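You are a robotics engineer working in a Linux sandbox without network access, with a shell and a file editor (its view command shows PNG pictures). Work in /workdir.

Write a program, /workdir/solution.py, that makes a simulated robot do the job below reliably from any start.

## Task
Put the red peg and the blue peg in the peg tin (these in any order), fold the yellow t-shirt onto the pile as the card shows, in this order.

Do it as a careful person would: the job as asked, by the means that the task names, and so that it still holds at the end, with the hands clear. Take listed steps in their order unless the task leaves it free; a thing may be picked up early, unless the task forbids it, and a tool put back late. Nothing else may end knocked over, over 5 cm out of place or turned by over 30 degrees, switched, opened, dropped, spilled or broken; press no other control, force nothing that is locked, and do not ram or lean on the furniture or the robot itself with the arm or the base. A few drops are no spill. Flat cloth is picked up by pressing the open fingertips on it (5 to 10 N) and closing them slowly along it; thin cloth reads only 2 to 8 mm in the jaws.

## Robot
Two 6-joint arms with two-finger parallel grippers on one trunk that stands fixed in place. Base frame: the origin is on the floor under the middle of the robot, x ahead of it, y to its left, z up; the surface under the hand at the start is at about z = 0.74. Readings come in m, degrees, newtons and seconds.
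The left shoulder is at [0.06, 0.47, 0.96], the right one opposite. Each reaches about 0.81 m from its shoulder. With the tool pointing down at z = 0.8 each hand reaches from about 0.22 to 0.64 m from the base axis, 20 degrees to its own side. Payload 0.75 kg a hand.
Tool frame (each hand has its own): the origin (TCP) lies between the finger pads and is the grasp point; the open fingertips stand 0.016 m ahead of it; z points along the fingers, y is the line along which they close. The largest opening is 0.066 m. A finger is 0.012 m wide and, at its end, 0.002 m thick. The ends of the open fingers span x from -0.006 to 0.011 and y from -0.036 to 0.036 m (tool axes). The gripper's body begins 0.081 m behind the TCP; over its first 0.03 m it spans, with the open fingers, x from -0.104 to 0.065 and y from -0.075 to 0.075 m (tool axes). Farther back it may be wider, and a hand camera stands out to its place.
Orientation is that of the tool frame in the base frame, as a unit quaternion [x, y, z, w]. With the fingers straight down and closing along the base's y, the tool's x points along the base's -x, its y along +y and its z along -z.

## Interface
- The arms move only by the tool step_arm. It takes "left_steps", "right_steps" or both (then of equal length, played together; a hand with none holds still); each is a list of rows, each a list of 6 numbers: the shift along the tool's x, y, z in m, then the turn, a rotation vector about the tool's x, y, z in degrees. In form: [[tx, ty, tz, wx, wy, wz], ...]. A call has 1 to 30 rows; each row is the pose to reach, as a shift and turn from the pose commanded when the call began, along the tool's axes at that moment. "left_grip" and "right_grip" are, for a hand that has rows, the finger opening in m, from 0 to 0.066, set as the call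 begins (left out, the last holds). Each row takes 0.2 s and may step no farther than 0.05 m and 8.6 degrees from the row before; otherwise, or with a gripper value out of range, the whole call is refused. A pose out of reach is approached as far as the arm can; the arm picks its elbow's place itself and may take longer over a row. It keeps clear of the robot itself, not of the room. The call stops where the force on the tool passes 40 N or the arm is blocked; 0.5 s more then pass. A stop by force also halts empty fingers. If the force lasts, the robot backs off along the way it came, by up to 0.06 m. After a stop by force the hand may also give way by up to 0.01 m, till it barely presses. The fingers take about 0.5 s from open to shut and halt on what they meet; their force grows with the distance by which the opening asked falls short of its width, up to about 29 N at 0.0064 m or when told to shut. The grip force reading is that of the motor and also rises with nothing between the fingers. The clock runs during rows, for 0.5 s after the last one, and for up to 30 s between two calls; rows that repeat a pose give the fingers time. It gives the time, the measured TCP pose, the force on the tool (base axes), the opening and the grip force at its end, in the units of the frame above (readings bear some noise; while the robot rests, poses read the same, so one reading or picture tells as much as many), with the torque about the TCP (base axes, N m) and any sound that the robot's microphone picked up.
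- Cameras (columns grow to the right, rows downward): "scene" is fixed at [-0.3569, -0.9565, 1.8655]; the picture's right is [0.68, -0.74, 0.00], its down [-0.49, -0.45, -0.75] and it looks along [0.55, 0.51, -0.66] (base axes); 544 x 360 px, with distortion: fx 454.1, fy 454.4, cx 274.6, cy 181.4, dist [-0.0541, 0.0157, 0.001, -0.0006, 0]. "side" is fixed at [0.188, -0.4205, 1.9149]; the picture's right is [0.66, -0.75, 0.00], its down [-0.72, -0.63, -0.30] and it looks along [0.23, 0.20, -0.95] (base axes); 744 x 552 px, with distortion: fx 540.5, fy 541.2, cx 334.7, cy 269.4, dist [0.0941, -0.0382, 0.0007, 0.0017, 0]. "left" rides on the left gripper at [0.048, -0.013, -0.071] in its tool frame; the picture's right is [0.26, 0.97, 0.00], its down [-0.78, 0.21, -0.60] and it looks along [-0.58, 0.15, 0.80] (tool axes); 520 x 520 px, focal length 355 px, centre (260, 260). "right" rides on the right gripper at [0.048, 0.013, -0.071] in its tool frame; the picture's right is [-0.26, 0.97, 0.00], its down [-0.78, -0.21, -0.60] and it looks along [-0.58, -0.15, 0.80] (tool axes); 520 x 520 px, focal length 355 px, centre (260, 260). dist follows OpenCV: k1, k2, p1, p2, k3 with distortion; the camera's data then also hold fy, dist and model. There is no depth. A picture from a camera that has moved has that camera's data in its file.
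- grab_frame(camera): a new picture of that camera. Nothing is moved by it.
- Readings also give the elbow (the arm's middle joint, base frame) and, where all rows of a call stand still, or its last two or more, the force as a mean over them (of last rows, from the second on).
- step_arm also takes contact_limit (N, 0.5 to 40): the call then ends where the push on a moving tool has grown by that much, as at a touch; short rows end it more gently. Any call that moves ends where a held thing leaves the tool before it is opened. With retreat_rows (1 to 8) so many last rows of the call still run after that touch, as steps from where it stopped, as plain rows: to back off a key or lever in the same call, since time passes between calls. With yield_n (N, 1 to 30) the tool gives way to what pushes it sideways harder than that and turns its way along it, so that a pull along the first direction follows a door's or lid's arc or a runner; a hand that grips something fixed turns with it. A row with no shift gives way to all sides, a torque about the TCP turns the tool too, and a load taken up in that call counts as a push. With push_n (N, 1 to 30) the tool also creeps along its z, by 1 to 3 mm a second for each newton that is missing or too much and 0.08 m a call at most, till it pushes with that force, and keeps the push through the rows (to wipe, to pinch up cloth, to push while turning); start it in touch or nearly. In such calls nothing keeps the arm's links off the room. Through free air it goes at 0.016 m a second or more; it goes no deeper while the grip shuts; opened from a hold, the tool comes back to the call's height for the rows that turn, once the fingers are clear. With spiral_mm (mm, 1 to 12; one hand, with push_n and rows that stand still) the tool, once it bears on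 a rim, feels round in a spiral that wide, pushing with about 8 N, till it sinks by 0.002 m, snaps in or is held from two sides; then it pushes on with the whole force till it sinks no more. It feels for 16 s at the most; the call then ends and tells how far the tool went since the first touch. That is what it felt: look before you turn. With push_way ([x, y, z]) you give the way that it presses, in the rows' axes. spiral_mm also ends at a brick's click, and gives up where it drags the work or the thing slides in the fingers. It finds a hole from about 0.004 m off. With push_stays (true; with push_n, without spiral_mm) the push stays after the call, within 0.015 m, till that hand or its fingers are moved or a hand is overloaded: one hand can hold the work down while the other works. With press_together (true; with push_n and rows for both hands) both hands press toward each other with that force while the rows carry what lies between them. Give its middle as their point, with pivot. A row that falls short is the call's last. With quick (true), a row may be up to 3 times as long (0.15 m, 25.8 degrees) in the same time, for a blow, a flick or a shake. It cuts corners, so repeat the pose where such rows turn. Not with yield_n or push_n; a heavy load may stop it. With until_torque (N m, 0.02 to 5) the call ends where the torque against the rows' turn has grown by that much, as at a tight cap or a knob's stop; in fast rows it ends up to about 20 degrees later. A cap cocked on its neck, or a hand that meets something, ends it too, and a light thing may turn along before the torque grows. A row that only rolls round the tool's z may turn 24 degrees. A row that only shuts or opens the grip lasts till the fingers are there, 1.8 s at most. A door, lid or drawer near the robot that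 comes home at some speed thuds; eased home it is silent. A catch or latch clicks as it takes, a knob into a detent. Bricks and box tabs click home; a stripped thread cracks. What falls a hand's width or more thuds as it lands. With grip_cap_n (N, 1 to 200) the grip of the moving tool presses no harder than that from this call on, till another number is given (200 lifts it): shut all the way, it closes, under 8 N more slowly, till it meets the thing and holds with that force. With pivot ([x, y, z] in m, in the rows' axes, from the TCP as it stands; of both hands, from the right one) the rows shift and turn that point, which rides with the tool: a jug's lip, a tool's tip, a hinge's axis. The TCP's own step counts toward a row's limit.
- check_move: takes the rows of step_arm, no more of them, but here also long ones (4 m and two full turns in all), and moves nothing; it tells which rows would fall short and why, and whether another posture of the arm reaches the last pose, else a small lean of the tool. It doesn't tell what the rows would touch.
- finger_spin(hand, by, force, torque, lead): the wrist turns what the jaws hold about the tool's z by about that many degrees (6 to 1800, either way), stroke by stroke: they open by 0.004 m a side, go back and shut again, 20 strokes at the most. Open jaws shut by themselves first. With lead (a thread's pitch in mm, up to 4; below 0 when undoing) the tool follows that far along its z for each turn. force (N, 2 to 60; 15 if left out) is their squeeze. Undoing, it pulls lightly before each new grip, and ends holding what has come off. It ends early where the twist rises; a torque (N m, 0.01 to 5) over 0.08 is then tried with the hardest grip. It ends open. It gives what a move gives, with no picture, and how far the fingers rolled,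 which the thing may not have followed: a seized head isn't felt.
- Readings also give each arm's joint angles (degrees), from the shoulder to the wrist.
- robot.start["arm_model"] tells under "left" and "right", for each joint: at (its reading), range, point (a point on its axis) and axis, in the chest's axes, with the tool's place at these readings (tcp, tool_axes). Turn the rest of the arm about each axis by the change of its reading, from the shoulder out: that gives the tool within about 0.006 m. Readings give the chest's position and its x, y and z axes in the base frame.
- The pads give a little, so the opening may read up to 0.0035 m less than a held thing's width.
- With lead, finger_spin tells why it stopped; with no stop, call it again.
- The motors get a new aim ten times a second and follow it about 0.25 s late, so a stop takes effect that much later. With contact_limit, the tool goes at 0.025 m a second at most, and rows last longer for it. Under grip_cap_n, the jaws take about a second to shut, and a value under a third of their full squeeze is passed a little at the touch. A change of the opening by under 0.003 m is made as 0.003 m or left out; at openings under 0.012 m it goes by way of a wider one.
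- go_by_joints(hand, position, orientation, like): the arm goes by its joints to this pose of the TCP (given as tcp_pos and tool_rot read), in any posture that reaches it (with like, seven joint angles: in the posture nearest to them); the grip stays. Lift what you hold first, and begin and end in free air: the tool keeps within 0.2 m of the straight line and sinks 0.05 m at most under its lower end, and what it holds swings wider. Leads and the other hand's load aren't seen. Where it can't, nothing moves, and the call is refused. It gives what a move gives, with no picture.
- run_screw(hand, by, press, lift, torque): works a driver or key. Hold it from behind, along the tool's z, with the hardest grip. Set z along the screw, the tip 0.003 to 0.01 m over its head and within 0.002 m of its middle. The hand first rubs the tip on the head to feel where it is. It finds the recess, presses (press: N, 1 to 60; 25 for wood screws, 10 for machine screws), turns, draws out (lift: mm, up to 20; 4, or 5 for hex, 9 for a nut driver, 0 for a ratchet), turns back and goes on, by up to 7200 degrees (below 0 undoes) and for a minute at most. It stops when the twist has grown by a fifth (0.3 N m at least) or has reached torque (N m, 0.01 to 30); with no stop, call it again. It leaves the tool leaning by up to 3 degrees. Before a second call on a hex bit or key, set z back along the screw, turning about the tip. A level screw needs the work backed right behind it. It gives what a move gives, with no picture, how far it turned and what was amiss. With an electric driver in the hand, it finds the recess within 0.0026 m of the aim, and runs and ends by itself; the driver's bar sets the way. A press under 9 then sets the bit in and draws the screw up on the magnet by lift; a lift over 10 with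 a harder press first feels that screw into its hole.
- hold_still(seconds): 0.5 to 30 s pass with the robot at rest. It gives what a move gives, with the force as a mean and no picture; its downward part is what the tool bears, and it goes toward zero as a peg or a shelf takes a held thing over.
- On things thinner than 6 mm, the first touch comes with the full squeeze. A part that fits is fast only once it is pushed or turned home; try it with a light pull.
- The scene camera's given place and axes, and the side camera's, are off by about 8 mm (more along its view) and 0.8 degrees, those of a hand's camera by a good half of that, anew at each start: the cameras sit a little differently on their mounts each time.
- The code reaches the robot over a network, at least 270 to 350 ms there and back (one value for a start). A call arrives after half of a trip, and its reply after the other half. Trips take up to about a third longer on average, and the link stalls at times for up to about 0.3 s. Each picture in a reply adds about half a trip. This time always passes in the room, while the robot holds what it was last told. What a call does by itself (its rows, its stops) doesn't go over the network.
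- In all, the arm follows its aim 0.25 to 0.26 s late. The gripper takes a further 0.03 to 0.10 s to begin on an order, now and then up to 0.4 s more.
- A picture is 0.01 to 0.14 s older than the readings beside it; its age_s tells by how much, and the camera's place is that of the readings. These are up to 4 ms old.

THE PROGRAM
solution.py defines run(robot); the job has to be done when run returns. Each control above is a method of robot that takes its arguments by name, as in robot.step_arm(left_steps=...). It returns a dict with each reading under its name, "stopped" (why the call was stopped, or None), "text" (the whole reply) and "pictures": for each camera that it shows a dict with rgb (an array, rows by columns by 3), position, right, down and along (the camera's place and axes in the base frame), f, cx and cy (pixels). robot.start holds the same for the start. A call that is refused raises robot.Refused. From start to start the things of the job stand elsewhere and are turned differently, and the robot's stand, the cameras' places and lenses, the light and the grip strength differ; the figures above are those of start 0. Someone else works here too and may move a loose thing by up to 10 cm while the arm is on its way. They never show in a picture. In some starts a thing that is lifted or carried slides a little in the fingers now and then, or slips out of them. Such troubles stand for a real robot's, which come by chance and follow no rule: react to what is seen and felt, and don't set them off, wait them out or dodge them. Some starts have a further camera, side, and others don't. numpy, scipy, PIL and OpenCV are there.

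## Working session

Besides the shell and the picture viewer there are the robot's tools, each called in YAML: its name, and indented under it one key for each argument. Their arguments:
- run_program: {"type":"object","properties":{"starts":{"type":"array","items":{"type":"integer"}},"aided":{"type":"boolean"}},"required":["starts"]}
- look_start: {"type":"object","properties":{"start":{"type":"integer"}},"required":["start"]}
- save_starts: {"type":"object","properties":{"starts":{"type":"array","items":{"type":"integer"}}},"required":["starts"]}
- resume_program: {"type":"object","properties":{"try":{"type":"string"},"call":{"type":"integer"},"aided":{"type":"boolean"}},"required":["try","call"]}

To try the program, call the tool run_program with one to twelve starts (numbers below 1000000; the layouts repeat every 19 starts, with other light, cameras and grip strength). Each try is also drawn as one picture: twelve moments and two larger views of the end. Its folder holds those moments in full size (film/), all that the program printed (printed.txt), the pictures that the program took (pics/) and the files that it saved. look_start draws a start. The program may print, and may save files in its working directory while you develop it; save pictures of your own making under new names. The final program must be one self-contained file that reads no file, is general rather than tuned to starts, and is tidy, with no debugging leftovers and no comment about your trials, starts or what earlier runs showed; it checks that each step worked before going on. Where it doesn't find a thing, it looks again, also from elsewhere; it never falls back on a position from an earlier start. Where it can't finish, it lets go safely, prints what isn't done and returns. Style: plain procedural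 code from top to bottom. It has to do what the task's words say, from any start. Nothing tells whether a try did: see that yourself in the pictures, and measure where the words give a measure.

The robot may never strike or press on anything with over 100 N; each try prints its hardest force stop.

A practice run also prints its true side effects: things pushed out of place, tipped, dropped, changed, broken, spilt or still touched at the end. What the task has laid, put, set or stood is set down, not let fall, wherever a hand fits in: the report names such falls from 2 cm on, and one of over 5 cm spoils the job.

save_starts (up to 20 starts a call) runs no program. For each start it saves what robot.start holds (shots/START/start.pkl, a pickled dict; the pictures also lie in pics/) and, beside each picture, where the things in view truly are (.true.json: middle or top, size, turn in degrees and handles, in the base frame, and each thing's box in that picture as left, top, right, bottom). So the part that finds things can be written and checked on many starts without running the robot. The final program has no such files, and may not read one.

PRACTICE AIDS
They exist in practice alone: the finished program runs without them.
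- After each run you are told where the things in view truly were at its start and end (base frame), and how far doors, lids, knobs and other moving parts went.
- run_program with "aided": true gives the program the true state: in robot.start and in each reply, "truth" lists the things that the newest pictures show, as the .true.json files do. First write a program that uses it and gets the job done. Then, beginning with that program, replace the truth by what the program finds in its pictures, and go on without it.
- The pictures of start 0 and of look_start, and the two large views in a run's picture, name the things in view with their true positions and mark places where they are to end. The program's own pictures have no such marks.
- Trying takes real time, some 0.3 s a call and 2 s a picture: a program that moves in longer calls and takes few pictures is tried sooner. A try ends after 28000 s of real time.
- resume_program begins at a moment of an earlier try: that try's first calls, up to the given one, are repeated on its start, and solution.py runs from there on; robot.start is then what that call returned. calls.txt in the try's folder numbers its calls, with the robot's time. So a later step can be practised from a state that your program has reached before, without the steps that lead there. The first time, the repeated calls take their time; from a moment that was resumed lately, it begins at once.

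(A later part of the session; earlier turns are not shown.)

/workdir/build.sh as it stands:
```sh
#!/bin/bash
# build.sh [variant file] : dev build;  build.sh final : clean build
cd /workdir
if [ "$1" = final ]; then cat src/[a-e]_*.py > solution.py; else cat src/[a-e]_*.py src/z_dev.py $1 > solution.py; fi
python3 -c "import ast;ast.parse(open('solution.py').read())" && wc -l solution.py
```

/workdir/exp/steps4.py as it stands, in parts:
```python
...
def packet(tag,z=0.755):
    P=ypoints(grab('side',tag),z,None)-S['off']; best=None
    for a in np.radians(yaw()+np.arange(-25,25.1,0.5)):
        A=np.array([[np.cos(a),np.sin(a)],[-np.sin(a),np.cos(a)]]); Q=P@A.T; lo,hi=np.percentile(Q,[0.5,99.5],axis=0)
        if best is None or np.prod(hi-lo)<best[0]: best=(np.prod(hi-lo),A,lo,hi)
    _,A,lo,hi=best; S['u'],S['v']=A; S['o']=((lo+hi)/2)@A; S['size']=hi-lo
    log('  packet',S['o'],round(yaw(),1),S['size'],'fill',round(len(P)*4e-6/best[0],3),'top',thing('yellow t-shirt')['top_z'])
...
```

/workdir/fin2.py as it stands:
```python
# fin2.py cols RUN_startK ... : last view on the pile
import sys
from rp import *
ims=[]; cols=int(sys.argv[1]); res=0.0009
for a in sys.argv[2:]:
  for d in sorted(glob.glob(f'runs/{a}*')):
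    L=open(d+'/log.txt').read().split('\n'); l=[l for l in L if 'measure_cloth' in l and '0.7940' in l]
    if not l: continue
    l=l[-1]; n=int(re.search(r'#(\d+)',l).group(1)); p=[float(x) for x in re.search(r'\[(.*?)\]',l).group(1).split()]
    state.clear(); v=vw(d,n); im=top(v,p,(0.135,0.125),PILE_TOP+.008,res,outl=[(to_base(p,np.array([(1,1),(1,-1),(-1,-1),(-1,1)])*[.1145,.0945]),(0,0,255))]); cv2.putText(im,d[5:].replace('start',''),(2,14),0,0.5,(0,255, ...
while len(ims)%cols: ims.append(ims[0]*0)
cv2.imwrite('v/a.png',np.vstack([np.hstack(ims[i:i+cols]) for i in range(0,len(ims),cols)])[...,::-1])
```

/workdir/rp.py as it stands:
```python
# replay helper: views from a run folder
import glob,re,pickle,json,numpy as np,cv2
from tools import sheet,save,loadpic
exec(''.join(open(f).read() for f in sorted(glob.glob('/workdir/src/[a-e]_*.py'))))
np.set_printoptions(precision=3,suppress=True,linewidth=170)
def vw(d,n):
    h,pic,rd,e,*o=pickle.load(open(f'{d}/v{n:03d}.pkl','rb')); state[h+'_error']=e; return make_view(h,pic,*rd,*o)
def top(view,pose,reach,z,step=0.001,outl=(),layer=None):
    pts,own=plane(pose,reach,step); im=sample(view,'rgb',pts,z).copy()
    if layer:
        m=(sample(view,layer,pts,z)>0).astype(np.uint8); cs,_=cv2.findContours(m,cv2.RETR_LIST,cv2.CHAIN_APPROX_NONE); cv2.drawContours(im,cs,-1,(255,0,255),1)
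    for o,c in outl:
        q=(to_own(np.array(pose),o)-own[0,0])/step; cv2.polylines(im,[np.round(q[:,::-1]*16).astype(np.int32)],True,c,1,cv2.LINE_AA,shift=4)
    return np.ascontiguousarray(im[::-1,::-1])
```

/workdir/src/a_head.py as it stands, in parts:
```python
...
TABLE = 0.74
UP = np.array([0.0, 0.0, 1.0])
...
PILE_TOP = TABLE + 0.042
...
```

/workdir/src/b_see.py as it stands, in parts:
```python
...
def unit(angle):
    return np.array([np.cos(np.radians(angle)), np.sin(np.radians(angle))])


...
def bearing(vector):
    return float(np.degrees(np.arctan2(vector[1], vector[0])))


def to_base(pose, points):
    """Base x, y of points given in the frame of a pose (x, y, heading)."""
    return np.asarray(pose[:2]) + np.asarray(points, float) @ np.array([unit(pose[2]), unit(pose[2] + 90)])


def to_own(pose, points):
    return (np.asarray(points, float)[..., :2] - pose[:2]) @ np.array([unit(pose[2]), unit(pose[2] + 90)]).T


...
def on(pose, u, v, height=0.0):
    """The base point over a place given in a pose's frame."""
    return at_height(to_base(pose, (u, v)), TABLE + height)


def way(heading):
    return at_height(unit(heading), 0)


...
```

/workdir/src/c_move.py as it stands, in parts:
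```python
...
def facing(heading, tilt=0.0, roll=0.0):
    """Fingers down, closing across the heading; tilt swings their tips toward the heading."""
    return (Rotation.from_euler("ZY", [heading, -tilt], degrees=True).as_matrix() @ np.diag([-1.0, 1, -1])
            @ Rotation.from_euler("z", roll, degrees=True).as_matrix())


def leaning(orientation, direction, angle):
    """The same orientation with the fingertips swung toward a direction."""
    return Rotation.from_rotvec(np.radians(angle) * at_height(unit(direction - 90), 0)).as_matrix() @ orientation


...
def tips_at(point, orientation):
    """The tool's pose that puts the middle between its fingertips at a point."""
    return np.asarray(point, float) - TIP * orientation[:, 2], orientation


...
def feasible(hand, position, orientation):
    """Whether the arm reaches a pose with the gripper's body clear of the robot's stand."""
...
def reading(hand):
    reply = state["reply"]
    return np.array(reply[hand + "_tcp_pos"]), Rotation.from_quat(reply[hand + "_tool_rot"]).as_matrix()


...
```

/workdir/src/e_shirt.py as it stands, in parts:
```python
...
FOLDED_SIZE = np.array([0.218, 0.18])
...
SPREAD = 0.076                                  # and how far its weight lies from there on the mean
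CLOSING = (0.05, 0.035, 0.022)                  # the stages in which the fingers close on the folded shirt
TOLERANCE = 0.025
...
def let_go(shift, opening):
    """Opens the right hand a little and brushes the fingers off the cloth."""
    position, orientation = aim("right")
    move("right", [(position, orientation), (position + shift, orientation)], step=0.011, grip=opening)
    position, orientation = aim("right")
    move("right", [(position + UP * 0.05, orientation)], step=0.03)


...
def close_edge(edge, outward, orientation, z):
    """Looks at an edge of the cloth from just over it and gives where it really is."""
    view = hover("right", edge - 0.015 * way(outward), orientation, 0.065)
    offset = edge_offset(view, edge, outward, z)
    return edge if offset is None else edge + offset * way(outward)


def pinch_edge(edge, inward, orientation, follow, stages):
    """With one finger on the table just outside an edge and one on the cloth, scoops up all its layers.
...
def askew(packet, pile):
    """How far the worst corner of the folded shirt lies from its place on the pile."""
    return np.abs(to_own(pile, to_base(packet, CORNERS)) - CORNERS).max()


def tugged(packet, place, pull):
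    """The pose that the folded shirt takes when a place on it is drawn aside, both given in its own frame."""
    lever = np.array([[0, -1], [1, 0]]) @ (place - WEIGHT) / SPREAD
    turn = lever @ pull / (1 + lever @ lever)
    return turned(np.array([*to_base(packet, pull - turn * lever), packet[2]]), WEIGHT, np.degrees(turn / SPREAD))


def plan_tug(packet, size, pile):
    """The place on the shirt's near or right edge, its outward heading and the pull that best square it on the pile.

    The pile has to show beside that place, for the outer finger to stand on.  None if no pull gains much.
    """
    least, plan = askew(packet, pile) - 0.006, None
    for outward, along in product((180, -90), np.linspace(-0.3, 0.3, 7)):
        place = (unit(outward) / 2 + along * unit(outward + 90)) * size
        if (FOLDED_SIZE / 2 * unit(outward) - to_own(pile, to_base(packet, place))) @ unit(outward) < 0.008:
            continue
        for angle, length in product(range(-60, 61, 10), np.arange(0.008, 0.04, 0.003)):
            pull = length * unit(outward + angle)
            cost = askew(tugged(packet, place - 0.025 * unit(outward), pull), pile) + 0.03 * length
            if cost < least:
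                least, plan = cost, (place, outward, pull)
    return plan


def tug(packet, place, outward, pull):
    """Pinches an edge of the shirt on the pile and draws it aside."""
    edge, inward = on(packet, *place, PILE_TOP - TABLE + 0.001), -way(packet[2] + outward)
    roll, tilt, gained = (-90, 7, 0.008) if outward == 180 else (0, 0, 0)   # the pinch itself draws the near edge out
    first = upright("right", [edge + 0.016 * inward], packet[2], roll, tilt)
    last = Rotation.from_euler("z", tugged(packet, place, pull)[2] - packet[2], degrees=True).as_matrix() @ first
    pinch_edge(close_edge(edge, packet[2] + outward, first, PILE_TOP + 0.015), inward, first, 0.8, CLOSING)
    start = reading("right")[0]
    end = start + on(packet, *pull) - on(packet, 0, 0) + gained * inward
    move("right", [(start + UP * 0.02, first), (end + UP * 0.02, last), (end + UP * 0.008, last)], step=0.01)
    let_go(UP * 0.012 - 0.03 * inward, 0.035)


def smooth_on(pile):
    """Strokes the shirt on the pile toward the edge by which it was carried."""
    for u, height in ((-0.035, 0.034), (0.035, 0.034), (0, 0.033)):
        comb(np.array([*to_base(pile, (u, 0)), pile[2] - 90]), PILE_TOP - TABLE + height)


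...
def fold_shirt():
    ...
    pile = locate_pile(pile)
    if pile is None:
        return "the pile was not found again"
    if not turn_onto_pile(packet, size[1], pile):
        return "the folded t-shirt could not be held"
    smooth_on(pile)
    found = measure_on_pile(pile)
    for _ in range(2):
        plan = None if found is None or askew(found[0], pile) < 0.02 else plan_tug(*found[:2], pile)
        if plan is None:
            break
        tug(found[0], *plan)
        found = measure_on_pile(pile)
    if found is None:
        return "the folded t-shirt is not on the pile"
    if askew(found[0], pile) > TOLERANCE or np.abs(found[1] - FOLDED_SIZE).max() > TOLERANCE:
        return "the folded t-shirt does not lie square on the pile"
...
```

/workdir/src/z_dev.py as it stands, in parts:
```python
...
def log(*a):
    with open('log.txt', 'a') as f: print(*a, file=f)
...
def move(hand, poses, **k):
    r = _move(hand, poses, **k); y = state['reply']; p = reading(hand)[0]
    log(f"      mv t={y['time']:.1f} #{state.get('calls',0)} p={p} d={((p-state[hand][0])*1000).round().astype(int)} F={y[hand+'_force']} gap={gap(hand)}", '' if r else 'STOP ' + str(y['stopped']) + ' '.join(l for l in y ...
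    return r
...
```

View /workdir/v/a.png

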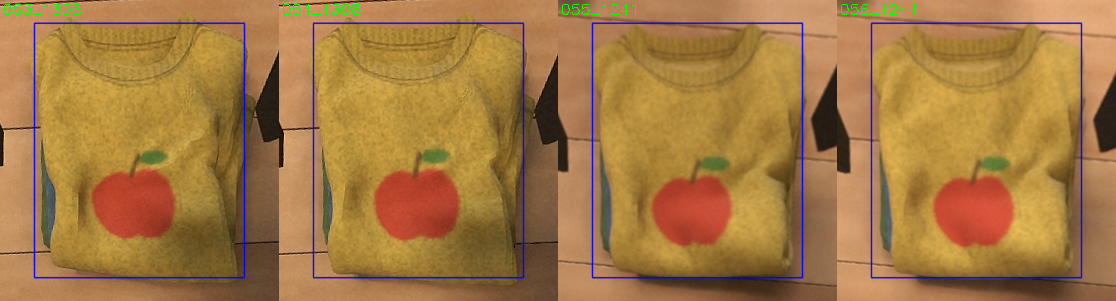

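```bash
cd /workdir && python3 - <<'E'
s=open('src/e_shirt.py').read()
a=s.index("def plan_tug("); b=s.index("def smooth_on(")
s=s[:a]+'''def plan_tug(packet, size, pile):
    """The place on the shirt's edge, its outward heading and the pull that best square the shirt on the pile.

    The pile has to show beside that place, for the outer finger to stand on.  None if no pull gains much.
    """
    least, plan = askew(packet, pile) - 0.006, None
    for outward, along in TUG_PLACES:
        place = (unit(outward) / 2 + along * unit(outward + 90)) * size
        if (FOLDED_SIZE / 2 * unit(outward) - to_own(pile, to_base(packet, place))) @ unit(outward) < 0.008:
            continue
        for angle, length in product(range(-60, 61, 10), np.arange(0.008, 0.04, 0.003)):
            pull = length * unit(outward + angle)
            cost = askew(tugged(packet, place - 0.025 * unit(outward), pull), pile) + 0.03 * length
            if cost < least:
                least, plan = cost, (place, outward, pull)
    return plan


def tug(packet, place, outward, pull):
    """Pinches an edge of the shirt on the pile and draws it aside."""
    edge, inward = on(packet, *place, PILE_TOP - TABLE + 0.001), -way(packet[2] + outward)
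    roll, gained = (-90, 0.008) if outward == 180 else (0, 0)               # the pinch itself draws the near edge out
    choices = [leaning(facing(packet[2], tilt, roll), bearing(inward), 7) for tilt in sorted(range(-20, 45), key=abs)]
    first = next((c for c in choices if feasible("right", *tips_at(edge, c))), choices[0])
    last = Rotation.from_euler("z", tugged(packet, place, pull)[2] - packet[2], degrees=True).as_matrix() @ first
    pinch_edge(close_edge(edge, packet[2] + outward, first, PILE_TOP + 0.015), inward, first, 0.8, CLOSING)
    start = reading("right")[0]
    end = start + on(packet, *pull) - on(packet, 0, 0) + gained * inward
    move("right", [(start + UP * 0.02, first), (end + UP * 0.02, last), (end + UP * 0.008, last)], step=0.01)
    let_go(UP * 0.012 - 0.03 * inward, 0.035)


'''+s[b:]
s=s.replace("CLOSING = (","""# Where its edges hold all its layers together: outward heading, share of the way from the edge's middle.
TUG_PLACES = [*product((180, -90), np.linspace(-0.3, 0.3, 7)), (90, 0.2), (90, 0.3)]
CLOSING = (""")
s=s.replace("askew(found[0], pile) < 0.02 else","askew(found[0], pile) < 0.016 else")
open('src/e_shirt.py','w').write(s)
E
./build.sh
```

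```text
1208 solution.py
```

run_program:
  starts: [1330,1331,1332,1333,1334,1335,1336,1337,1338,1339,1341,1346]

```text
start 1330: the program ran to its end; ended at 392 s after 243 calls; force stops 0; side effects: none; picture: runs/057_start1330/film.png
truly, at the start (base frame, m): red peg middle [0.324, 0.203, 0.748], turned -159.0 degrees; wash tin top [0.395, 0.07, 0.744], turned -90.0 degrees; blue peg middle [0.28, 0.014, 0.748], turned 105.0 degrees; yellow t-shirt middle [0.431, -0.28, 0.742], its own corners (two of the hem, then the upper outer ends) [[0.209, -0.458, 0.742], [0.191, -0.126, 0.742], [0.533, -0.022, 0.743], [0.559, -0.526, 0.743]], the middle of its top edge [0.634, -0.269, 0.742], 100% lying open; peg tin middle [0.395, 0.07, 0.757], turned -90.0 degrees
truly, at the end (base frame, m): red peg middle [0.409, 0.069, 0.752], turned -90.0 degrees; wash tin top [0.385, 0.074, 0.744], turned -90.0 degrees; blue peg middle [0.37, 0.083, 0.752], turned 90.0 degrees; yellow t-shirt middle [0.336, -0.708, 0.795], its own corners (two of the hem, then the upper outer ends) [[0.438, -0.664, 0.791], [0.402, -0.736, 0.789], [0.402, -0.658, 0.791], [0.369, -0.773, 0.799]], the middle of its top edge [0.455, -0.728, 0.783], 27% lying open; folded blue t-shirt middle [0.345, -0.709, 0.771], turned -105.0 degrees; folded green t-shirt middle [0.354, -0.709, 0.75], turned -108.0 degrees
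Done.

start 1331: the program ran to its end; ended at 329 s after 201 calls; force stops 0; side effects: none; picture: runs/057_start1331/film.png
truly, at the start (base frame, m): red peg middle [0.322, 0.293, 0.748], turned -81.0 degrees; wash tin top [0.445, 0.22, 0.744], turned -90.0 degrees; blue peg middle [0.41, 0.106, 0.748], turned 21.0 degrees; yellow t-shirt middle [0.481, -0.13, 0.742], its own corners (two of the hem, then the upper outer ends) [[0.259, -0.308, 0.742], [0.241, 0.024, 0.742], [0.583, 0.128, 0.743], [0.609, -0.376, 0.743]], the middle of its top edge [0.684, -0.119, 0.742], 100% lying open; peg tin middle [0.445, 0.22, 0.757], turned -90.0 degrees
truly, at the end (base frame, m): red peg middle [0.454, 0.223, 0.752], turned -89.0 degrees; wash tin top [0.445, 0.22, 0.744], turned -90.0 degrees; blue peg middle [0.41, 0.106, 0.748], turned 21.0 degrees; yellow t-shirt middle [0.379, -0.513, 0.795], its own corners (two of the hem, then the upper outer ends) [[0.469, -0.458, 0.787], [0.45, -0.521, 0.793], [0.426, -0.475, 0.79], [0.431, -0.567, 0.802]], the middle of its top edge [0.496, -0.5, 0.783], 27% lying open; folded blue t-shirt middle [0.393, -0.515, 0.771], turned -94.0 degrees; folded green t-shirt middle [0.402, -0.515, 0.75], turned -97.0 degrees; peg tin middle [0.445, 0.22, 0.757], turned -90.0 degrees
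Done.

start 1332: the program ran to its end; ended at 380 s after 230 calls; force stops 0; side effects: none; picture: runs/057_start1332/film.png
truly, at the start (base frame, m): red peg middle [0.291, 0.068, 0.748], turned -33.0 degrees; wash tin top [0.445, 0.12, 0.744], turned -90.0 degrees; blue peg middle [0.454, 0.281, 0.748], turned 5.0 degrees; yellow t-shirt middle [0.481, -0.23, 0.742], its own corners (two of the hem, then the upper outer ends) [[0.259, -0.408, 0.742], [0.241, -0.076, 0.742], [0.583, 0.028, 0.743], [0.609, -0.476, 0.743]], the middle of its top edge [0.684, -0.219, 0.742], 100% lying open; peg tin middle [0.445, 0.12, 0.757], turned -90.0 degrees
truly, at the end (base frame, m): red peg middle [0.421, 0.128, 0.752], turned -92.0 degrees; wash tin top [0.442, 0.121, 0.744], turned -90.0 degrees; blue peg middle [0.452, 0.117, 0.752], turned 91.0 degrees; yellow t-shirt middle [0.365, -0.631, 0.795], its own corners (two of the hem, then the upper outer ends) [[0.458, -0.58, 0.787], [0.437, -0.658, 0.79], [0.417, -0.577, 0.791], [0.401, -0.698, 0.802]], the middle of its top edge [0.484, -0.64, 0.783], 27% lying open; folded blue t-shirt middle [0.379, -0.637, 0.771], turned -93.0 degrees; folded green t-shirt middle [0.389, -0.637, 0.75], turned -96.0 degrees; peg tin middle [0.442, 0.121, 0.757], turned -90.0 degrees
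Done.

start 1333: the program ran to its end; ended at 342 s after 206 calls; force stops 2, the hardest at 40 N; side effects: none; picture: runs/057_start1333/film.png
truly, at the start (base frame, m): red peg middle [0.315, -0.003, 0.748], turned -79.0 degrees; wash tin top [0.495, 0.07, 0.744], turned -90.0 degrees; blue peg middle [0.382, 0.029, 0.748], turned -129.0 degrees; yellow t-shirt middle [0.531, -0.28, 0.742], its own corners (two of the hem, then the upper outer ends) [[0.309, -0.458, 0.742], [0.291, -0.126, 0.742], [0.633, -0.022, 0.743], [0.659, -0.526, 0.743]], the middle of its top edge [0.734, -0.269, 0.742], 100% lying open; peg tin middle [0.495, 0.07, 0.757], turned -90.0 degrees
truly, at the end (base frame, m): red peg middle [0.506, 0.071, 0.752], turned -90.0 degrees; wash tin top [0.485, 0.071, 0.744], turned -89.0 degrees; blue peg middle [0.475, 0.076, 0.752], turned -91.0 degrees; yellow t-shirt middle [0.514, -0.666, 0.794], its own corners (two of the hem, then the upper outer ends) [[0.562, -0.56, 0.791], [0.593, -0.656, 0.789], [0.529, -0.594, 0.792], [0.58, -0.696, 0.796]], the middle of its top edge [0.617, -0.601, 0.779], 29% lying open; folded blue t-shirt middle [0.517, -0.669, 0.771], turned -63.0 degrees; folded green t-shirt middle [0.524, -0.664, 0.75], turned -66.0 degrees; folding card middle [0.864, -0.546, 0.873], turned -93.0 degrees
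Done.

start 1334: the program ran to its end; ended at 352 s after 216 calls; force stops 0; side effects: none; picture: runs/057_start1334/film.png
truly, at the start (base frame, m): red peg middle [0.369, 0.033, 0.748], turned -163.0 degrees; wash tin top [0.418, 0.176, 0.744], turned -157.0 degrees; blue peg middle [0.268, 0.247, 0.748], turned 170.0 degrees; yellow t-shirt middle [0.481, -0.23, 0.742], its own corners (two of the hem, then the upper outer ends) [[0.259, -0.408, 0.742], [0.241, -0.076, 0.742], [0.583, 0.028, 0.743], [0.609, -0.476, 0.743]], the middle of its top edge [0.684, -0.219, 0.742], 100% lying open; peg tin middle [0.418, 0.176, 0.757], turned -157.0 degrees
truly, at the end (base frame, m): red peg middle [0.408, 0.193, 0.752], turned -157.0 degrees; wash tin top [0.417, 0.177, 0.744], turned -157.0 degrees; blue peg middle [0.424, 0.168, 0.752], turned -155.0 degrees; yellow t-shirt middle [0.44, -0.636, 0.795], its own corners (two of the hem, then the upper outer ends) [[0.52, -0.652, 0.789], [0.52, -0.653, 0.793], [0.505, -0.582, 0.785], [0.474, -0.704, 0.799]], the middle of its top edge [0.559, -0.655, 0.782], 26% lying open; folded blue t-shirt middle [0.448, -0.641, 0.771], turned -98.0 degrees; folded green t-shirt middle [0.458, -0.644, 0.75], turned -101.0 degrees; peg tin middle [0.417, 0.177, 0.757], turned -157.0 degrees
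Done.

start 1335: the program ran to its end; ended at 367 s after 239 calls; force stops 4, the hardest at 58 N; side effects: wash tee is still touched; picture: runs/057_start1335/film.png
truly, at the start (base frame, m): red peg middle [0.276, 0.146, 0.748], turned -151.0 degrees; wash tin top [0.395, 0.02, 0.744], turned -90.0 degrees; blue peg middle [0.255, -0.077, 0.748], turned 26.0 degrees; yellow t-shirt middle [0.431, -0.33, 0.742], its own corners (two of the hem, then the upper outer ends) [[0.209, -0.508, 0.742], [0.191, -0.176, 0.742], [0.533, -0.072, 0.743], [0.559, -0.576, 0.743]], the middle of its top edge [0.634, -0.319, 0.742], 100% lying open; peg tin middle [0.395, 0.02, 0.757], turned -90.0 degrees
truly, at the end (base frame, m): red peg middle [0.403, 0.019, 0.752], turned -91.0 degrees; wash tin top [0.388, 0.021, 0.744], turned -91.0 degrees; blue peg middle [0.375, 0.022, 0.752], turned 86.0 degrees; yellow t-shirt middle [0.313, -0.505, 0.755], its own corners (two of the hem, then the upper outer ends) [[0.299, -0.456, 0.785], [0.312, -0.449, 0.753], [0.359, -0.44, 0.762], [0.248, -0.469, 0.75]], the middle of its top edge [0.285, -0.402, 0.743], 25% lying open; folded green t-shirt middle [0.376, -0.726, 0.75], turned -75.0 degrees; folded blue t-shirt middle [0.367, -0.737, 0.771], turned -72.0 degrees
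Not done: the folded t-shirt could not be held.

start 1336: the program ran to its end; ended at 333 s after 206 calls; force stops 0; side effects: none; picture: runs/057_start1336/film.png
truly, at the start (base frame, m): red peg middle [0.369, 0.117, 0.748], turned -80.0 degrees; wash tin top [0.455, 0.08, 0.744], turned 83.0 degrees; blue peg middle [0.317, 0.175, 0.748], turned -79.0 degrees; yellow t-shirt middle [0.531, -0.28, 0.742], its own corners (two of the hem, then the upper outer ends) [[0.309, -0.458, 0.742], [0.291, -0.126, 0.742], [0.633, -0.022, 0.743], [0.659, -0.526, 0.743]], the middle of its top edge [0.734, -0.269, 0.742], 100% lying open; peg tin middle [0.455, 0.08, 0.757], turned 83.0 degrees
truly, at the end (base frame, m): red peg middle [0.434, 0.085, 0.752], turned -94.0 degrees; wash tin top [0.455, 0.081, 0.744], turned 83.0 degrees; blue peg middle [0.466, 0.081, 0.752], turned -97.0 degrees; yellow t-shirt middle [0.534, -0.688, 0.795], its own corners (two of the hem, then the upper outer ends) [[0.608, -0.595, 0.788], [0.611, -0.692, 0.79], [0.579, -0.633, 0.788], [0.598, -0.725, 0.797]], the middle of its top edge [0.638, -0.655, 0.783], 28% lying open; folded blue t-shirt middle [0.545, -0.69, 0.771], turned -85.0 degrees; folded green t-shirt middle [0.557, -0.682, 0.75], turned -88.0 degrees
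Done.

start 1337: the program ran to its end; ended at 347 s after 217 calls; force stops 0; side effects: none; picture: runs/057_start1337/film.png
truly, at the start (base frame, m): red peg middle [0.352, 0.227, 0.748], turned -32.0 degrees; wash tin top [0.445, 0.12, 0.744], turned -90.0 degrees; blue peg middle [0.298, 0.072, 0.748], turned -154.0 degrees; yellow t-shirt middle [0.481, -0.23, 0.742], its own corners (two of the hem, then the upper outer ends) [[0.259, -0.408, 0.742], [0.241, -0.076, 0.742], [0.583, 0.028, 0.743], [0.609, -0.476, 0.743]], the middle of its top edge [0.684, -0.219, 0.742], 100% lying open; peg tin middle [0.445, 0.12, 0.757], turned -90.0 degrees
truly, at the end (base frame, m): red peg middle [0.423, 0.124, 0.752], turned -89.0 degrees; wash tin top [0.444, 0.12, 0.744], turned -90.0 degrees; blue peg middle [0.456, 0.118, 0.752], turned -89.0 degrees; yellow t-shirt middle [0.441, -0.653, 0.796], its own corners (two of the hem, then the upper outer ends) [[0.513, -0.639, 0.789], [0.514, -0.643, 0.794], [0.485, -0.585, 0.797], [0.5, -0.694, 0.798]], the middle of its top edge [0.562, -0.626, 0.781], 27% lying open; folded blue t-shirt middle [0.446, -0.647, 0.771], turned -76.0 degrees; folded green t-shirt middle [0.456, -0.634, 0.75], turned -78.0 degrees; peg tin middle [0.444, 0.12, 0.757], turned -90.0 degrees
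Done.

start 1338: the program ran to its end; ended at 343 s after 215 calls; force stops 0; side effects: none; picture: runs/057_start1338/film.png
truly, at the start (base frame, m): red peg middle [0.464, 0.157, 0.748], turned 82.0 degrees; wash tin top [0.352, 0.241, 0.744], turned -9.0 degrees; blue peg middle [0.302, 0.011, 0.748], turned -4.0 degrees; yellow t-shirt middle [0.481, -0.23, 0.742], its own corners (two of the hem, then the upper outer ends) [[0.259, -0.408, 0.742], [0.241, -0.076, 0.742], [0.583, 0.028, 0.743], [0.609, -0.476, 0.743]], the middle of its top edge [0.684, -0.219, 0.742], 100% lying open; peg tin middle [0.352, 0.241, 0.757], turned -9.0 degrees
truly, at the end (base frame, m): red peg middle [0.359, 0.253, 0.752], turned 170.0 degrees; wash tin top [0.353, 0.24, 0.744], turned -9.0 degrees; blue peg middle [0.354, 0.223, 0.752], turned -8.0 degrees; yellow t-shirt middle [0.383, -0.612, 0.796], its own corners (two of the hem, then the upper outer ends) [[0.423, -0.672, 0.79], [0.444, -0.654, 0.795], [0.451, -0.592, 0.785], [0.412, -0.678, 0.799]], the middle of its top edge [0.501, -0.65, 0.783], 29% lying open; folded blue t-shirt middle [0.397, -0.605, 0.771], turned -116.0 degrees; folded green t-shirt middle [0.406, -0.601, 0.75], turned -119.0 degrees; peg tin middle [0.353, 0.24, 0.757], turned -9.0 degrees
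Done.

start 1339: the program ran to its end; ended at 357 s after 219 calls; force stops 0; side effects: none; picture: runs/057_start1339/film.png
truly, at the start (base frame, m): red peg middle [0.388, 0.013, 0.748], turned 99.0 degrees; wash tin top [0.495, 0.02, 0.744], turned -90.0 degrees; blue peg middle [0.402, 0.18, 0.748], turned -90.0 degrees; yellow t-shirt middle [0.531, -0.33, 0.742], its own corners (two of the hem, then the upper outer ends) [[0.309, -0.508, 0.742], [0.291, -0.176, 0.742], [0.633, -0.072, 0.743], [0.659, -0.576, 0.743]], the middle of its top edge [0.734, -0.319, 0.742], 100% lying open; peg tin middle [0.495, 0.02, 0.757], turned -90.0 degrees
truly, at the end (base frame, m): red peg middle [0.477, 0.023, 0.752], turned 89.0 degrees; wash tin top [0.492, 0.022, 0.744], turned -87.0 degrees; blue peg middle [0.509, 0.024, 0.752], turned -93.0 degrees; yellow t-shirt middle [0.515, -0.755, 0.794], its own corners (two of the hem, then the upper outer ends) [[0.59, -0.691, 0.788], [0.586, -0.754, 0.789], [0.573, -0.688, 0.793], [0.572, -0.806, 0.799]], the middle of its top edge [0.64, -0.748, 0.783], 28% lying open; folded blue t-shirt middle [0.524, -0.752, 0.771], turned -87.0 degrees; folded green t-shirt middle [0.535, -0.746, 0.75], turned -89.0 degrees
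Done.

start 1341: the program ran to its end; ended at 351 s after 217 calls; force stops 0; side effects: none; picture: runs/057_start1341/film.png
truly, at the start (base frame, m): red peg middle [0.3, 0.028, 0.748], turned 65.0 degrees; wash tin top [0.445, 0.07, 0.744], turned -90.0 degrees; blue peg middle [0.343, 0.161, 0.748], turned 141.0 degrees; yellow t-shirt middle [0.481, -0.28, 0.742], its own corners (two of the hem, then the upper outer ends) [[0.259, -0.458, 0.742], [0.241, -0.126, 0.742], [0.583, -0.022, 0.743], [0.609, -0.526, 0.743]], the middle of its top edge [0.684, -0.269, 0.742], 100% lying open; peg tin middle [0.445, 0.07, 0.757], turned -90.0 degrees
truly, at the end (base frame, m): red peg middle [0.458, 0.07, 0.752], turned 90.0 degrees; wash tin top [0.442, 0.07, 0.744], turned -89.0 degrees; blue peg middle [0.426, 0.076, 0.752], turned 91.0 degrees; yellow t-shirt middle [0.41, -0.674, 0.795], its own corners (two of the hem, then the upper outer ends) [[0.509, -0.628, 0.791], [0.478, -0.701, 0.788], [0.468, -0.626, 0.791], [0.44, -0.74, 0.796]], the middle of its top edge [0.524, -0.689, 0.783], 28% lying open; folded blue t-shirt middle [0.414, -0.679, 0.771], turned -98.0 degrees; folded green t-shirt middle [0.424, -0.683, 0.75], turned -101.0 degrees; folding card middle [0.776, -0.61, 0.873], turned -88.0 degrees
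Done.

start 1346: the program ran to its end; ended at 339 s after 218 calls; force stops 0; side effects: none; picture: runs/057_start1346/film.png
truly, at the start (base frame, m): red peg middle [0.377, 0.029, 0.748], turned 54.0 degrees; wash tin top [0.346, 0.244, 0.744], turned -176.0 degrees; blue peg middle [0.294, 0.116, 0.748], turned 57.0 degrees; yellow t-shirt middle [0.481, -0.23, 0.742], its own corners (two of the hem, then the upper outer ends) [[0.259, -0.408, 0.742], [0.241, -0.076, 0.742], [0.583, 0.028, 0.743], [0.609, -0.476, 0.743]], the middle of its top edge [0.684, -0.219, 0.742], 100% lying open; peg tin middle [0.346, 0.244, 0.757], turned -176.0 degrees
truly, at the end (base frame, m): red peg middle [0.345, 0.263, 0.752], turned 7.0 degrees; wash tin top [0.346, 0.244, 0.744], turned -176.0 degrees; blue peg middle [0.355, 0.238, 0.752], turned 10.0 degrees; yellow t-shirt middle [0.464, -0.638, 0.796], its own corners (two of the hem, then the upper outer ends) [[0.533, -0.68, 0.789], [0.544, -0.65, 0.799], [0.52, -0.595, 0.783], [0.509, -0.679, 0.799]], the middle of its top edge [0.585, -0.627, 0.783], 28% lying open; peg tin middle [0.346, 0.244, 0.757], turned -176.0 degrees; folded blue t-shirt middle [0.473, -0.632, 0.771], turned -93.0 degrees; folded green t-shirt middle [0.483, -0.632, 0.75], turned -96.0 degrees
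Done.
```

```bash
cd /workdir && for d in runs/057_*; do echo $d; grep -E "FINAL|plan_tug|STOP" $d/log.txt | grep -v "left the tool" | cut -c1-200; done; python3 fin2.py 4 057
```

```text
runs/057_start1330
FINAL [5. 9.] -6.5 [216. 185.] 0.944 askew 22
371.0 #229 plan_tug([  0.347  -0.706 -20.073],[0.216 0.185],[  0.34   -0.714 -13.573]) -> ([-0.065 -0.093],-90,[ 0.007 -0.019])
FINAL [ 4. -3.] 4.0 [220. 179.] 0.944 askew 10
runs/057_start1331
FINAL [-4.  2.] 4.5 [221. 179.] 0.849 askew 12
runs/057_start1332
FINAL [4. 3.] -7.0 [222. 183.] 0.845 askew 17
355.8 #215 plan_tug([ 0.383 -0.639 -9.491],[0.222 0.183],[ 0.38  -0.642 -2.491]) -> ([-0.111  0.055],180,[-0.011 -0.013])
FINAL [-2.  5.] -4.5 [225. 181.] 0.915 askew 14
runs/057_start1333
      mv t=212.7 #130 p=[ 0.3226 -0.2825  0.7597] d=[0 0 0] F=[4.3, 2.8, 1.9] gap=0.0394 STOP stopped in row 1 (right hand): the force on the tool passed its limit at 40 N (the readings are from after
      mv t=286.4 #175 p=[ 0.3742 -0.3722  0.7611] d=[0 0 0] F=[-1.9, -1.3, 3.4] gap=0.0349 STOP stopped in row 1 (right hand): the force on the tool passed its limit at 40 N (the readings are from aft
FINAL [6. 1.] -1.5 [217. 190.] 0.831 askew 9
runs/057_start1334
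FINAL [2. 3.] -4.0 [221. 171.] 0.845 askew 11
runs/057_start1335
      mv t=244.9 #155 p=[ 0.2808 -0.3231  0.7602] d=[0 0 0] F=[1.1, 1.5, 1.5] gap=0.0386 STOP stopped in row 1 (right hand): the force on the tool passed its limit at 40 N (the readings are from after
      mv t=274.8 #171 p=[ 0.227  -0.5146  0.8173] d=[0 0 0] F=[1.5, 0.2, 3.9] gap=0.0657 STOP Noneright hand out of reach, approached as far as the arm can: row 7 (row 7: the arm would meet the robot'
      mv t=275.8 #172 p=[ 0.2269 -0.5146  0.817 ] d=[0 0 0] F=[0.9, -0.1, 3.7] gap=0.0657 STOP Noneright hand out of reach, approached as far as the arm can: row 1 (row 1: the arm would meet the robot
      mv t=289.4 #181 p=[ 0.2261 -0.5184  0.8155] d=[0 0 0] F=[0.8, 0.0, 3.7] gap=0.0657 STOP Noneright hand out of reach, approached as far as the arm can: row 7 (row 7: the arm would meet the robot'
      mv t=290.5 #182 p=[ 0.2262 -0.5184  0.8144] d=[0 0 0] F=[0.3, 0.6, 4.2] gap=0.0657 STOP Noneright hand out of reach, approached as far as the arm can: row 1 (row 1: the arm would meet the robot'
      mv t=337.5 #214 p=[ 0.2934 -0.4109  0.7623] d=[0 0 0] F=[1.1, 1.5, 2.7] gap=0.0359 STOP stopped in row 1 (right hand): the force on the tool passed its limit at 58 N (the readings are from after
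      mv t=351.2 #226 p=[ 0.296  -0.4202  0.7641] d=[0 0 0] F=[0.6, 1.1, 2.0] gap=0.0334 STOP stopped in row 1 (right hand): the force on the tool passed its limit at 53 N (the readings are from after
      mv t=365.7 #238 p=[ 0.2967 -0.4253  0.7652] d=[0 0 0] F=[0.0, 0.5, 2.7] gap=0.0456 STOP stopped in row 1 (right hand): the force on the tool passed its limit at 57 N (the readings are from after
runs/057_start1336
FINAL [-1.  3.] 1.0 [220. 183.] 0.926 askew 5
runs/057_start1337
FINAL [ 2. -3.] -5.0 [221. 173.] 0.839 askew 12
runs/057_start1338
FINAL [ 1. -9.] 0.0 [225. 184.] 0.829 askew 9
runs/057_start1339
FINAL [4. 7.] -5.0 [228. 179.] 0.95 askew 17
336.5 #205 plan_tug([ 0.525 -0.748 -1.585],[0.228 0.179],[ 0.522 -0.755  3.415]) -> ([-0.068 -0.089],-90,[ 0.002 -0.014])
FINAL [ 3. -2.] 1.5 [229. 181.] 0.86 askew 5
runs/057_start1341
FINAL [2. 4.] -3.5 [222. 187.] 0.854 askew 11
runs/057_start1346
      mv t=92.3 #63 p=[0.3613 0.2797 0.8893] d=[0 0 0] F=[7.4, -4.3, -1.6] gap=0.066 STOP Noneleft hand out of reach, approached as far as the arm can: row 5 (row 5: joint 6 at its end (1 is at the sh
      mv t=93.4 #64 p=[0.3606 0.2803 0.8898] d=[0 0 0] F=[7.2, -5.0, -2.8] gap=0.066 STOP Noneleft hand out of reach, approached as far as the arm can: row 1 (row 1: joint 6 at its end (1 is at the sh
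FINAL [0. 0.] -0.5 [223. 182.] 0.832 askew 1
```

View /workdir/v/a.png

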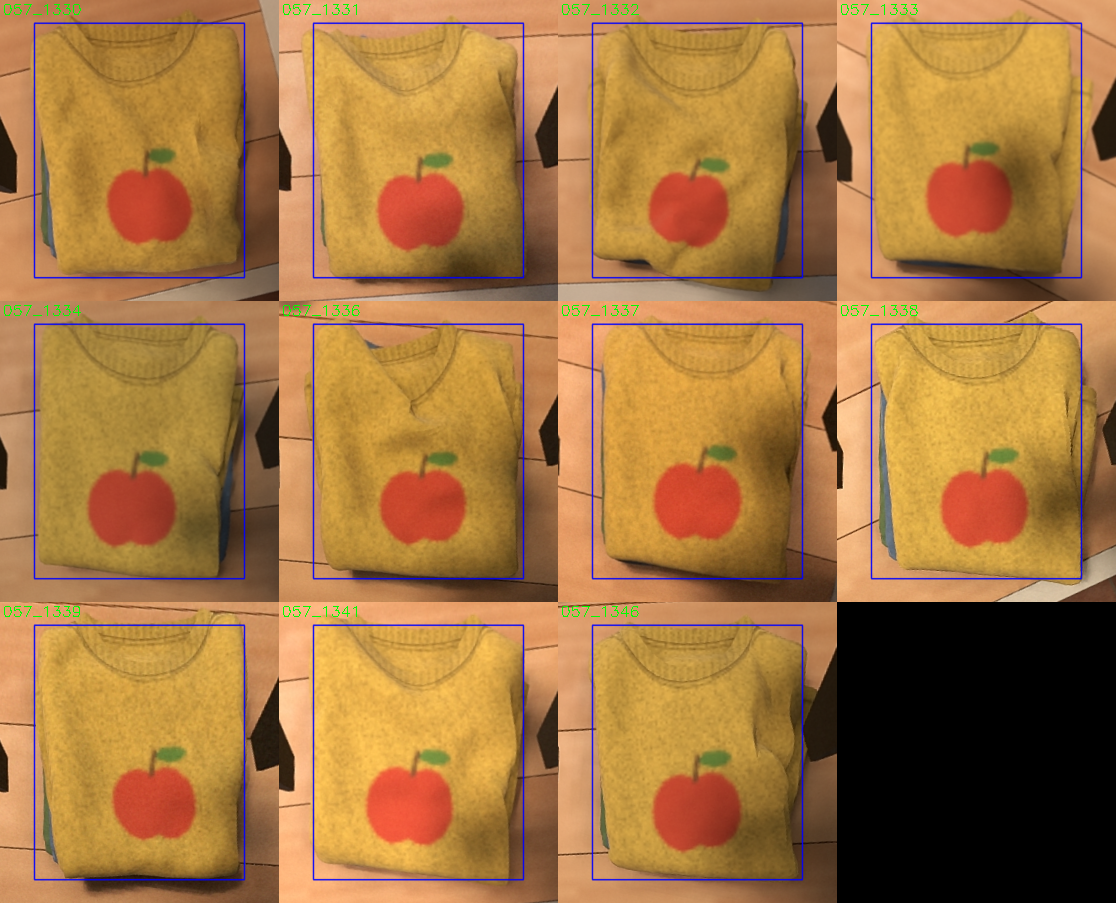

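```bash
cd /workdir && grep -v "      mv" runs/057_start1331/log.txt | sed -n '5,22p' | cut -c1-150; echo; sed -n '/fold_hem_up/,$p' runs/057_start1335/log.txt | grep -v "d=.*gap=0.06" | cut -c1-170; grep -E "measure_cloth|gather|ERR" runs/057_start1335/log.txt | head -6 | cut -c1-170; python3 - <<'E'
import cv2,glob,numpy as np,pickle,re
L=open('runs/057_start1331/log.txt').read()
c=[int(x) for x in re.findall(r'#(\d+) in_tin\(view,blue',L)]
ims=[cv2.resize(pickle.load(open(f'runs/057_start1331/v{n:03d}.pkl','rb'))[1]['rgb'][...,::-1],(400,400)) for n in c[:2]]+[cv2.resize(cv2.imread('runs/057_start1331/pics/000_left.png'),(400,400))]
o=[cv2.resize(cv2.imread(f),(240,272)) for f in sorted(glob.glob('runs/057_start1335/o*'))[-5:]]
cv2.imwrite('v/a.png',np.vstack([np.hstack(ims),np.hstack(o)]))
E
```

```text
13.4 #9 calibrate[..] -> [ 0.257 -0.143  1.967]
ERR left [1.2762 0.4585 0.3041]
25.6 #16 find_tin(view,(0.4400,0.1200),0.3300) -> [ 0.448  0.217 90.092]
28.6 #18 find_tin(view,[ 0.448  0.217 90.092],0.1200) -> [ 0.444  0.216 88.966]
28.6 #18 in_tin(view,red,[ 0.444  0.216 88.966]) -> None
28.6 #18 in_tin(view,blue,[ 0.444  0.216 88.966]) -> [0.053 0.028]
31.7 #20 find_peg(view,red,(0.4400,0.1200),(0.2500,0.3600)) -> [  0.328   0.289 279.154]
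35.4 #22 find_peg(view,red,[  0.328   0.289 279.154],0.1500) -> [  0.322   0.289 275.721]
42.0 #27 lower_to([0.322 0.289 0.743],#) -> 0.0005
47.6 #31 tin_stayed([ 0.444  0.216 88.966],#) -> True
54.5 #36 lower_to([0.456 0.216 0.749],#,[0.456 0.216 0.749]) -> 0.0009
57.6 #38 carry_peg([  0.322   0.289 275.721],[ 0.444  0.216 88.966],-0.0120) -> [0.45  0.218 0.827]
58.9 #40 find_tin(view,[ 0.444  0.216 88.966],0.1200) -> [ 0.444  0.216 88.968]
58.9 #40 in_tin(view,red,[ 0.444  0.216 88.968]) -> [-0.022 -0.009]
58.9 #40 in_tin(view,blue,[ 0.444  0.216 88.968]) -> [0.052 0.028]
64.8 #43 find_shirt(view) -> [ 0.254 -0.141  2.479]
68.1 #45 find_sleeve(view,[ 0.254 -0.141  2.479],-1) -> [ 0.257 -0.14   2.479]
74.2 #49 find_shirt(view) -> [ 0.254 -0.142  1.873]

257.7 #162 fold_hem_up([ 0.404 -0.33  -0.371],0.4110) -> True
260.7 #164 measure_cloth(view,0.7520,[ 0.514 -0.33  -0.371]) -> ([ 0.498 -0.327 -3.871],[0.217 0.17 ],#)
270.0 #168 slide([ 0.498 -0.327 -3.871],[ 0.304 -0.488 20.116],0,0,0.0060) -> None
272.0 #170 measure_cloth(view,0.7520,[ 0.304 -0.488 20.116]) -> ([ 0.301 -0.49  19.616],[0.218 0.17 ],#)
286.7 #180 measure_cloth(view,0.7520,[ 0.301 -0.49  19.616]) -> ([ 0.302 -0.49  20.616],[0.218 0.17 ],#)
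301.4 #190 measure_cloth(view,0.7520,[ 0.302 -0.49  20.616]) -> ([ 0.383 -0.445 -9.384],[0.188 0.219],#)
309.5 #194 slide([ 0.383 -0.445 -9.384],[ 0.304 -0.488 20.116],0,0,0.0060) -> None
311.6 #196 measure_cloth(view,0.7520,[ 0.304 -0.488 20.116]) -> ([ 0.305 -0.492  7.116],[0.172 0.212],#)
318.4 #200 slide([ 0.305 -0.492  7.116],[ 0.304 -0.488 20.116],0,0,0.0060) -> None
320.5 #202 measure_cloth(view,0.7520,[ 0.304 -0.488 20.116]) -> ([ 0.305 -0.487 16.616],[0.171 0.217],#)
323.0 #204 find_pile(view) -> [ 0.362 -0.741 20.077]
326.5 #206 edge_offset(view,[ 0.28  -0.381  0.741],106.6158,0.7480) -> 0.0100
330.7 #209 press([ 0.283 -0.388  0.767],#,5.5000) -> [ 0.002  0.    -0.001]
      mv t=331.8 #210 p=[ 0.2806 -0.392   0.7629] d=[-5 -1 -1] F=[-4.3, -0.7, 8.7] gap=0.0496  
      mv t=333.3 #211 p=[ 0.2823 -0.3963  0.7602] d=[-4 -3 -1] F=[-3.4, 0.5, 11.2] gap=0.0348  
      mv t=334.9 #212 p=[ 0.2842 -0.3977  0.7579] d=[-3 -2 -1] F=[-3.1, 2.4, 13.8] gap=0.0219  
      mv t=336.4 #213 p=[ 0.2875 -0.3994  0.7566] d=[0 0 0] F=[-1.2, -0.2, 11.8] gap=0.0034  
336.4 #213 pinch_edge([ 0.278 -0.372  0.741],[ 0.286 -0.958  0.   ],#,0.7000,(0.0500,0.0350,0.0220)) -> [ 0.287 -0.402  0.741]
      mv t=337.5 #214 p=[ 0.2934 -0.4109  0.7623] d=[0 0 0] F=[1.1, 1.5, 2.7] gap=0.0359 STOP stopped in row 1 (right hand): the force on the tool passed its limit at 58 
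      mv t=338.8 #215 p=[ 0.2885 -0.4127  0.8072] d=[-5 -2 -5] F=[1.7, 1.0, -5.5] gap=0.0359  
339.8 #217 edge_offset(view,[ 0.28  -0.381  0.741],106.6158,0.7480) -> 0.0060
345.0 #221 press([ 0.284 -0.392  0.767],#,5.5000) -> [ 0.001 -0.001 -0.003]
      mv t=346.1 #222 p=[ 0.2851 -0.3945  0.7631] d=[-1  2  1] F=[-1.5, 1.9, 9.3] gap=0.0496  
      mv t=347.6 #223 p=[ 0.2856 -0.3956  0.7602] d=[-1  3  1] F=[-1.0, 4.6, 11.9] gap=0.0338  
      mv t=348.7 #224 p=[ 0.2865 -0.3991  0.7579] d=[-1  2  1] F=[0.8, 0.9, 2.8] gap=0.0198  
      mv t=350.1 #225 p=[ 0.2882 -0.4023  0.755 ] d=[0 2 1] F=[1.1, 3.4, 9.5] gap=0.0036  
350.1 #225 pinch_edge([ 0.279 -0.375  0.741],[ 0.286 -0.958  0.   ],#,0.7000,(0.0500,0.0350,0.0220)) -> [ 0.288 -0.406  0.741]
      mv t=351.2 #226 p=[ 0.296  -0.4202  0.7641] d=[0 0 0] F=[0.6, 1.1, 2.0] gap=0.0334 STOP stopped in row 1 (right hand): the force on the tool passed its limit at 53 
      mv t=352.5 #227 p=[ 0.2905 -0.4216  0.8076] d=[-6 -1 -7] F=[-0.4, -0.3, -6.2] gap=0.0333  
353.5 #229 edge_offset(view,[ 0.28  -0.381  0.741],106.6158,0.7480) -> -0.0010
358.8 #233 press([ 0.286 -0.399  0.767],#,5.5000) -> [ 0.001 -0.002 -0.003]
      mv t=359.9 #234 p=[ 0.2864 -0.399   0.7628] d=[-1  4  1] F=[-4.1, 3.7, 23.2] gap=0.0498  
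      mv t=361.5 #235 p=[ 0.2883 -0.4049  0.76  ] d=[ 0  1 -1] F=[-0.5, -0.3, 8.6] gap=0.034  
      mv t=363.0 #236 p=[ 0.2882 -0.4057  0.7586] d=[-1  3 -1] F=[-1.2, 0.1, 3.2] gap=0.0201  
      mv t=364.5 #237 p=[ 0.2903 -0.4082  0.757 ] d=[1 3 1] F=[0.8, 1.3, 8.0] gap=0.0029  
364.5 #237 pinch_edge([ 0.281 -0.382  0.741],[ 0.286 -0.958  0.   ],#,0.7000,(0.0500,0.0350,0.0220)) -> [ 0.29  -0.412  0.741]
      mv t=365.7 #238 p=[ 0.2967 -0.4253  0.7652] d=[0 0 0] F=[0.0, 0.5, 2.7] gap=0.0456 STOP stopped in row 1 (right hand): the force on the tool passed its limit at 57 
      mv t=366.9 #239 p=[ 0.2922 -0.4278  0.8087] d=[-5 -3 -7] F=[-0.7, -0.4, -5.3] gap=0.0456  
366.9 #239 turn_onto_pile([ 0.305 -0.487 16.616],0.2169,[ 0.362 -0.741 20.077]) -> False
TURN 0 18
ERR right [ 2.617  -0.1302  0.5503]
ERR left [ 0.8307 -3.3567  2.2119]
ERR right [ 3.0169 -0.0884  0.4028]
207.8 #128 measure_cloth(view,0.7460,[ 0.42  -0.334  3.129]) -> ([ 0.404 -0.33  -0.371],[0.411 0.169],#)
220.3 #136 gather([ 0.404 -0.33  -0.371],-0.0044,0.0450) -> None
233.6 #145 gather([ 0.404 -0.33  -0.371],-0.0344,0.0450) -> None
```

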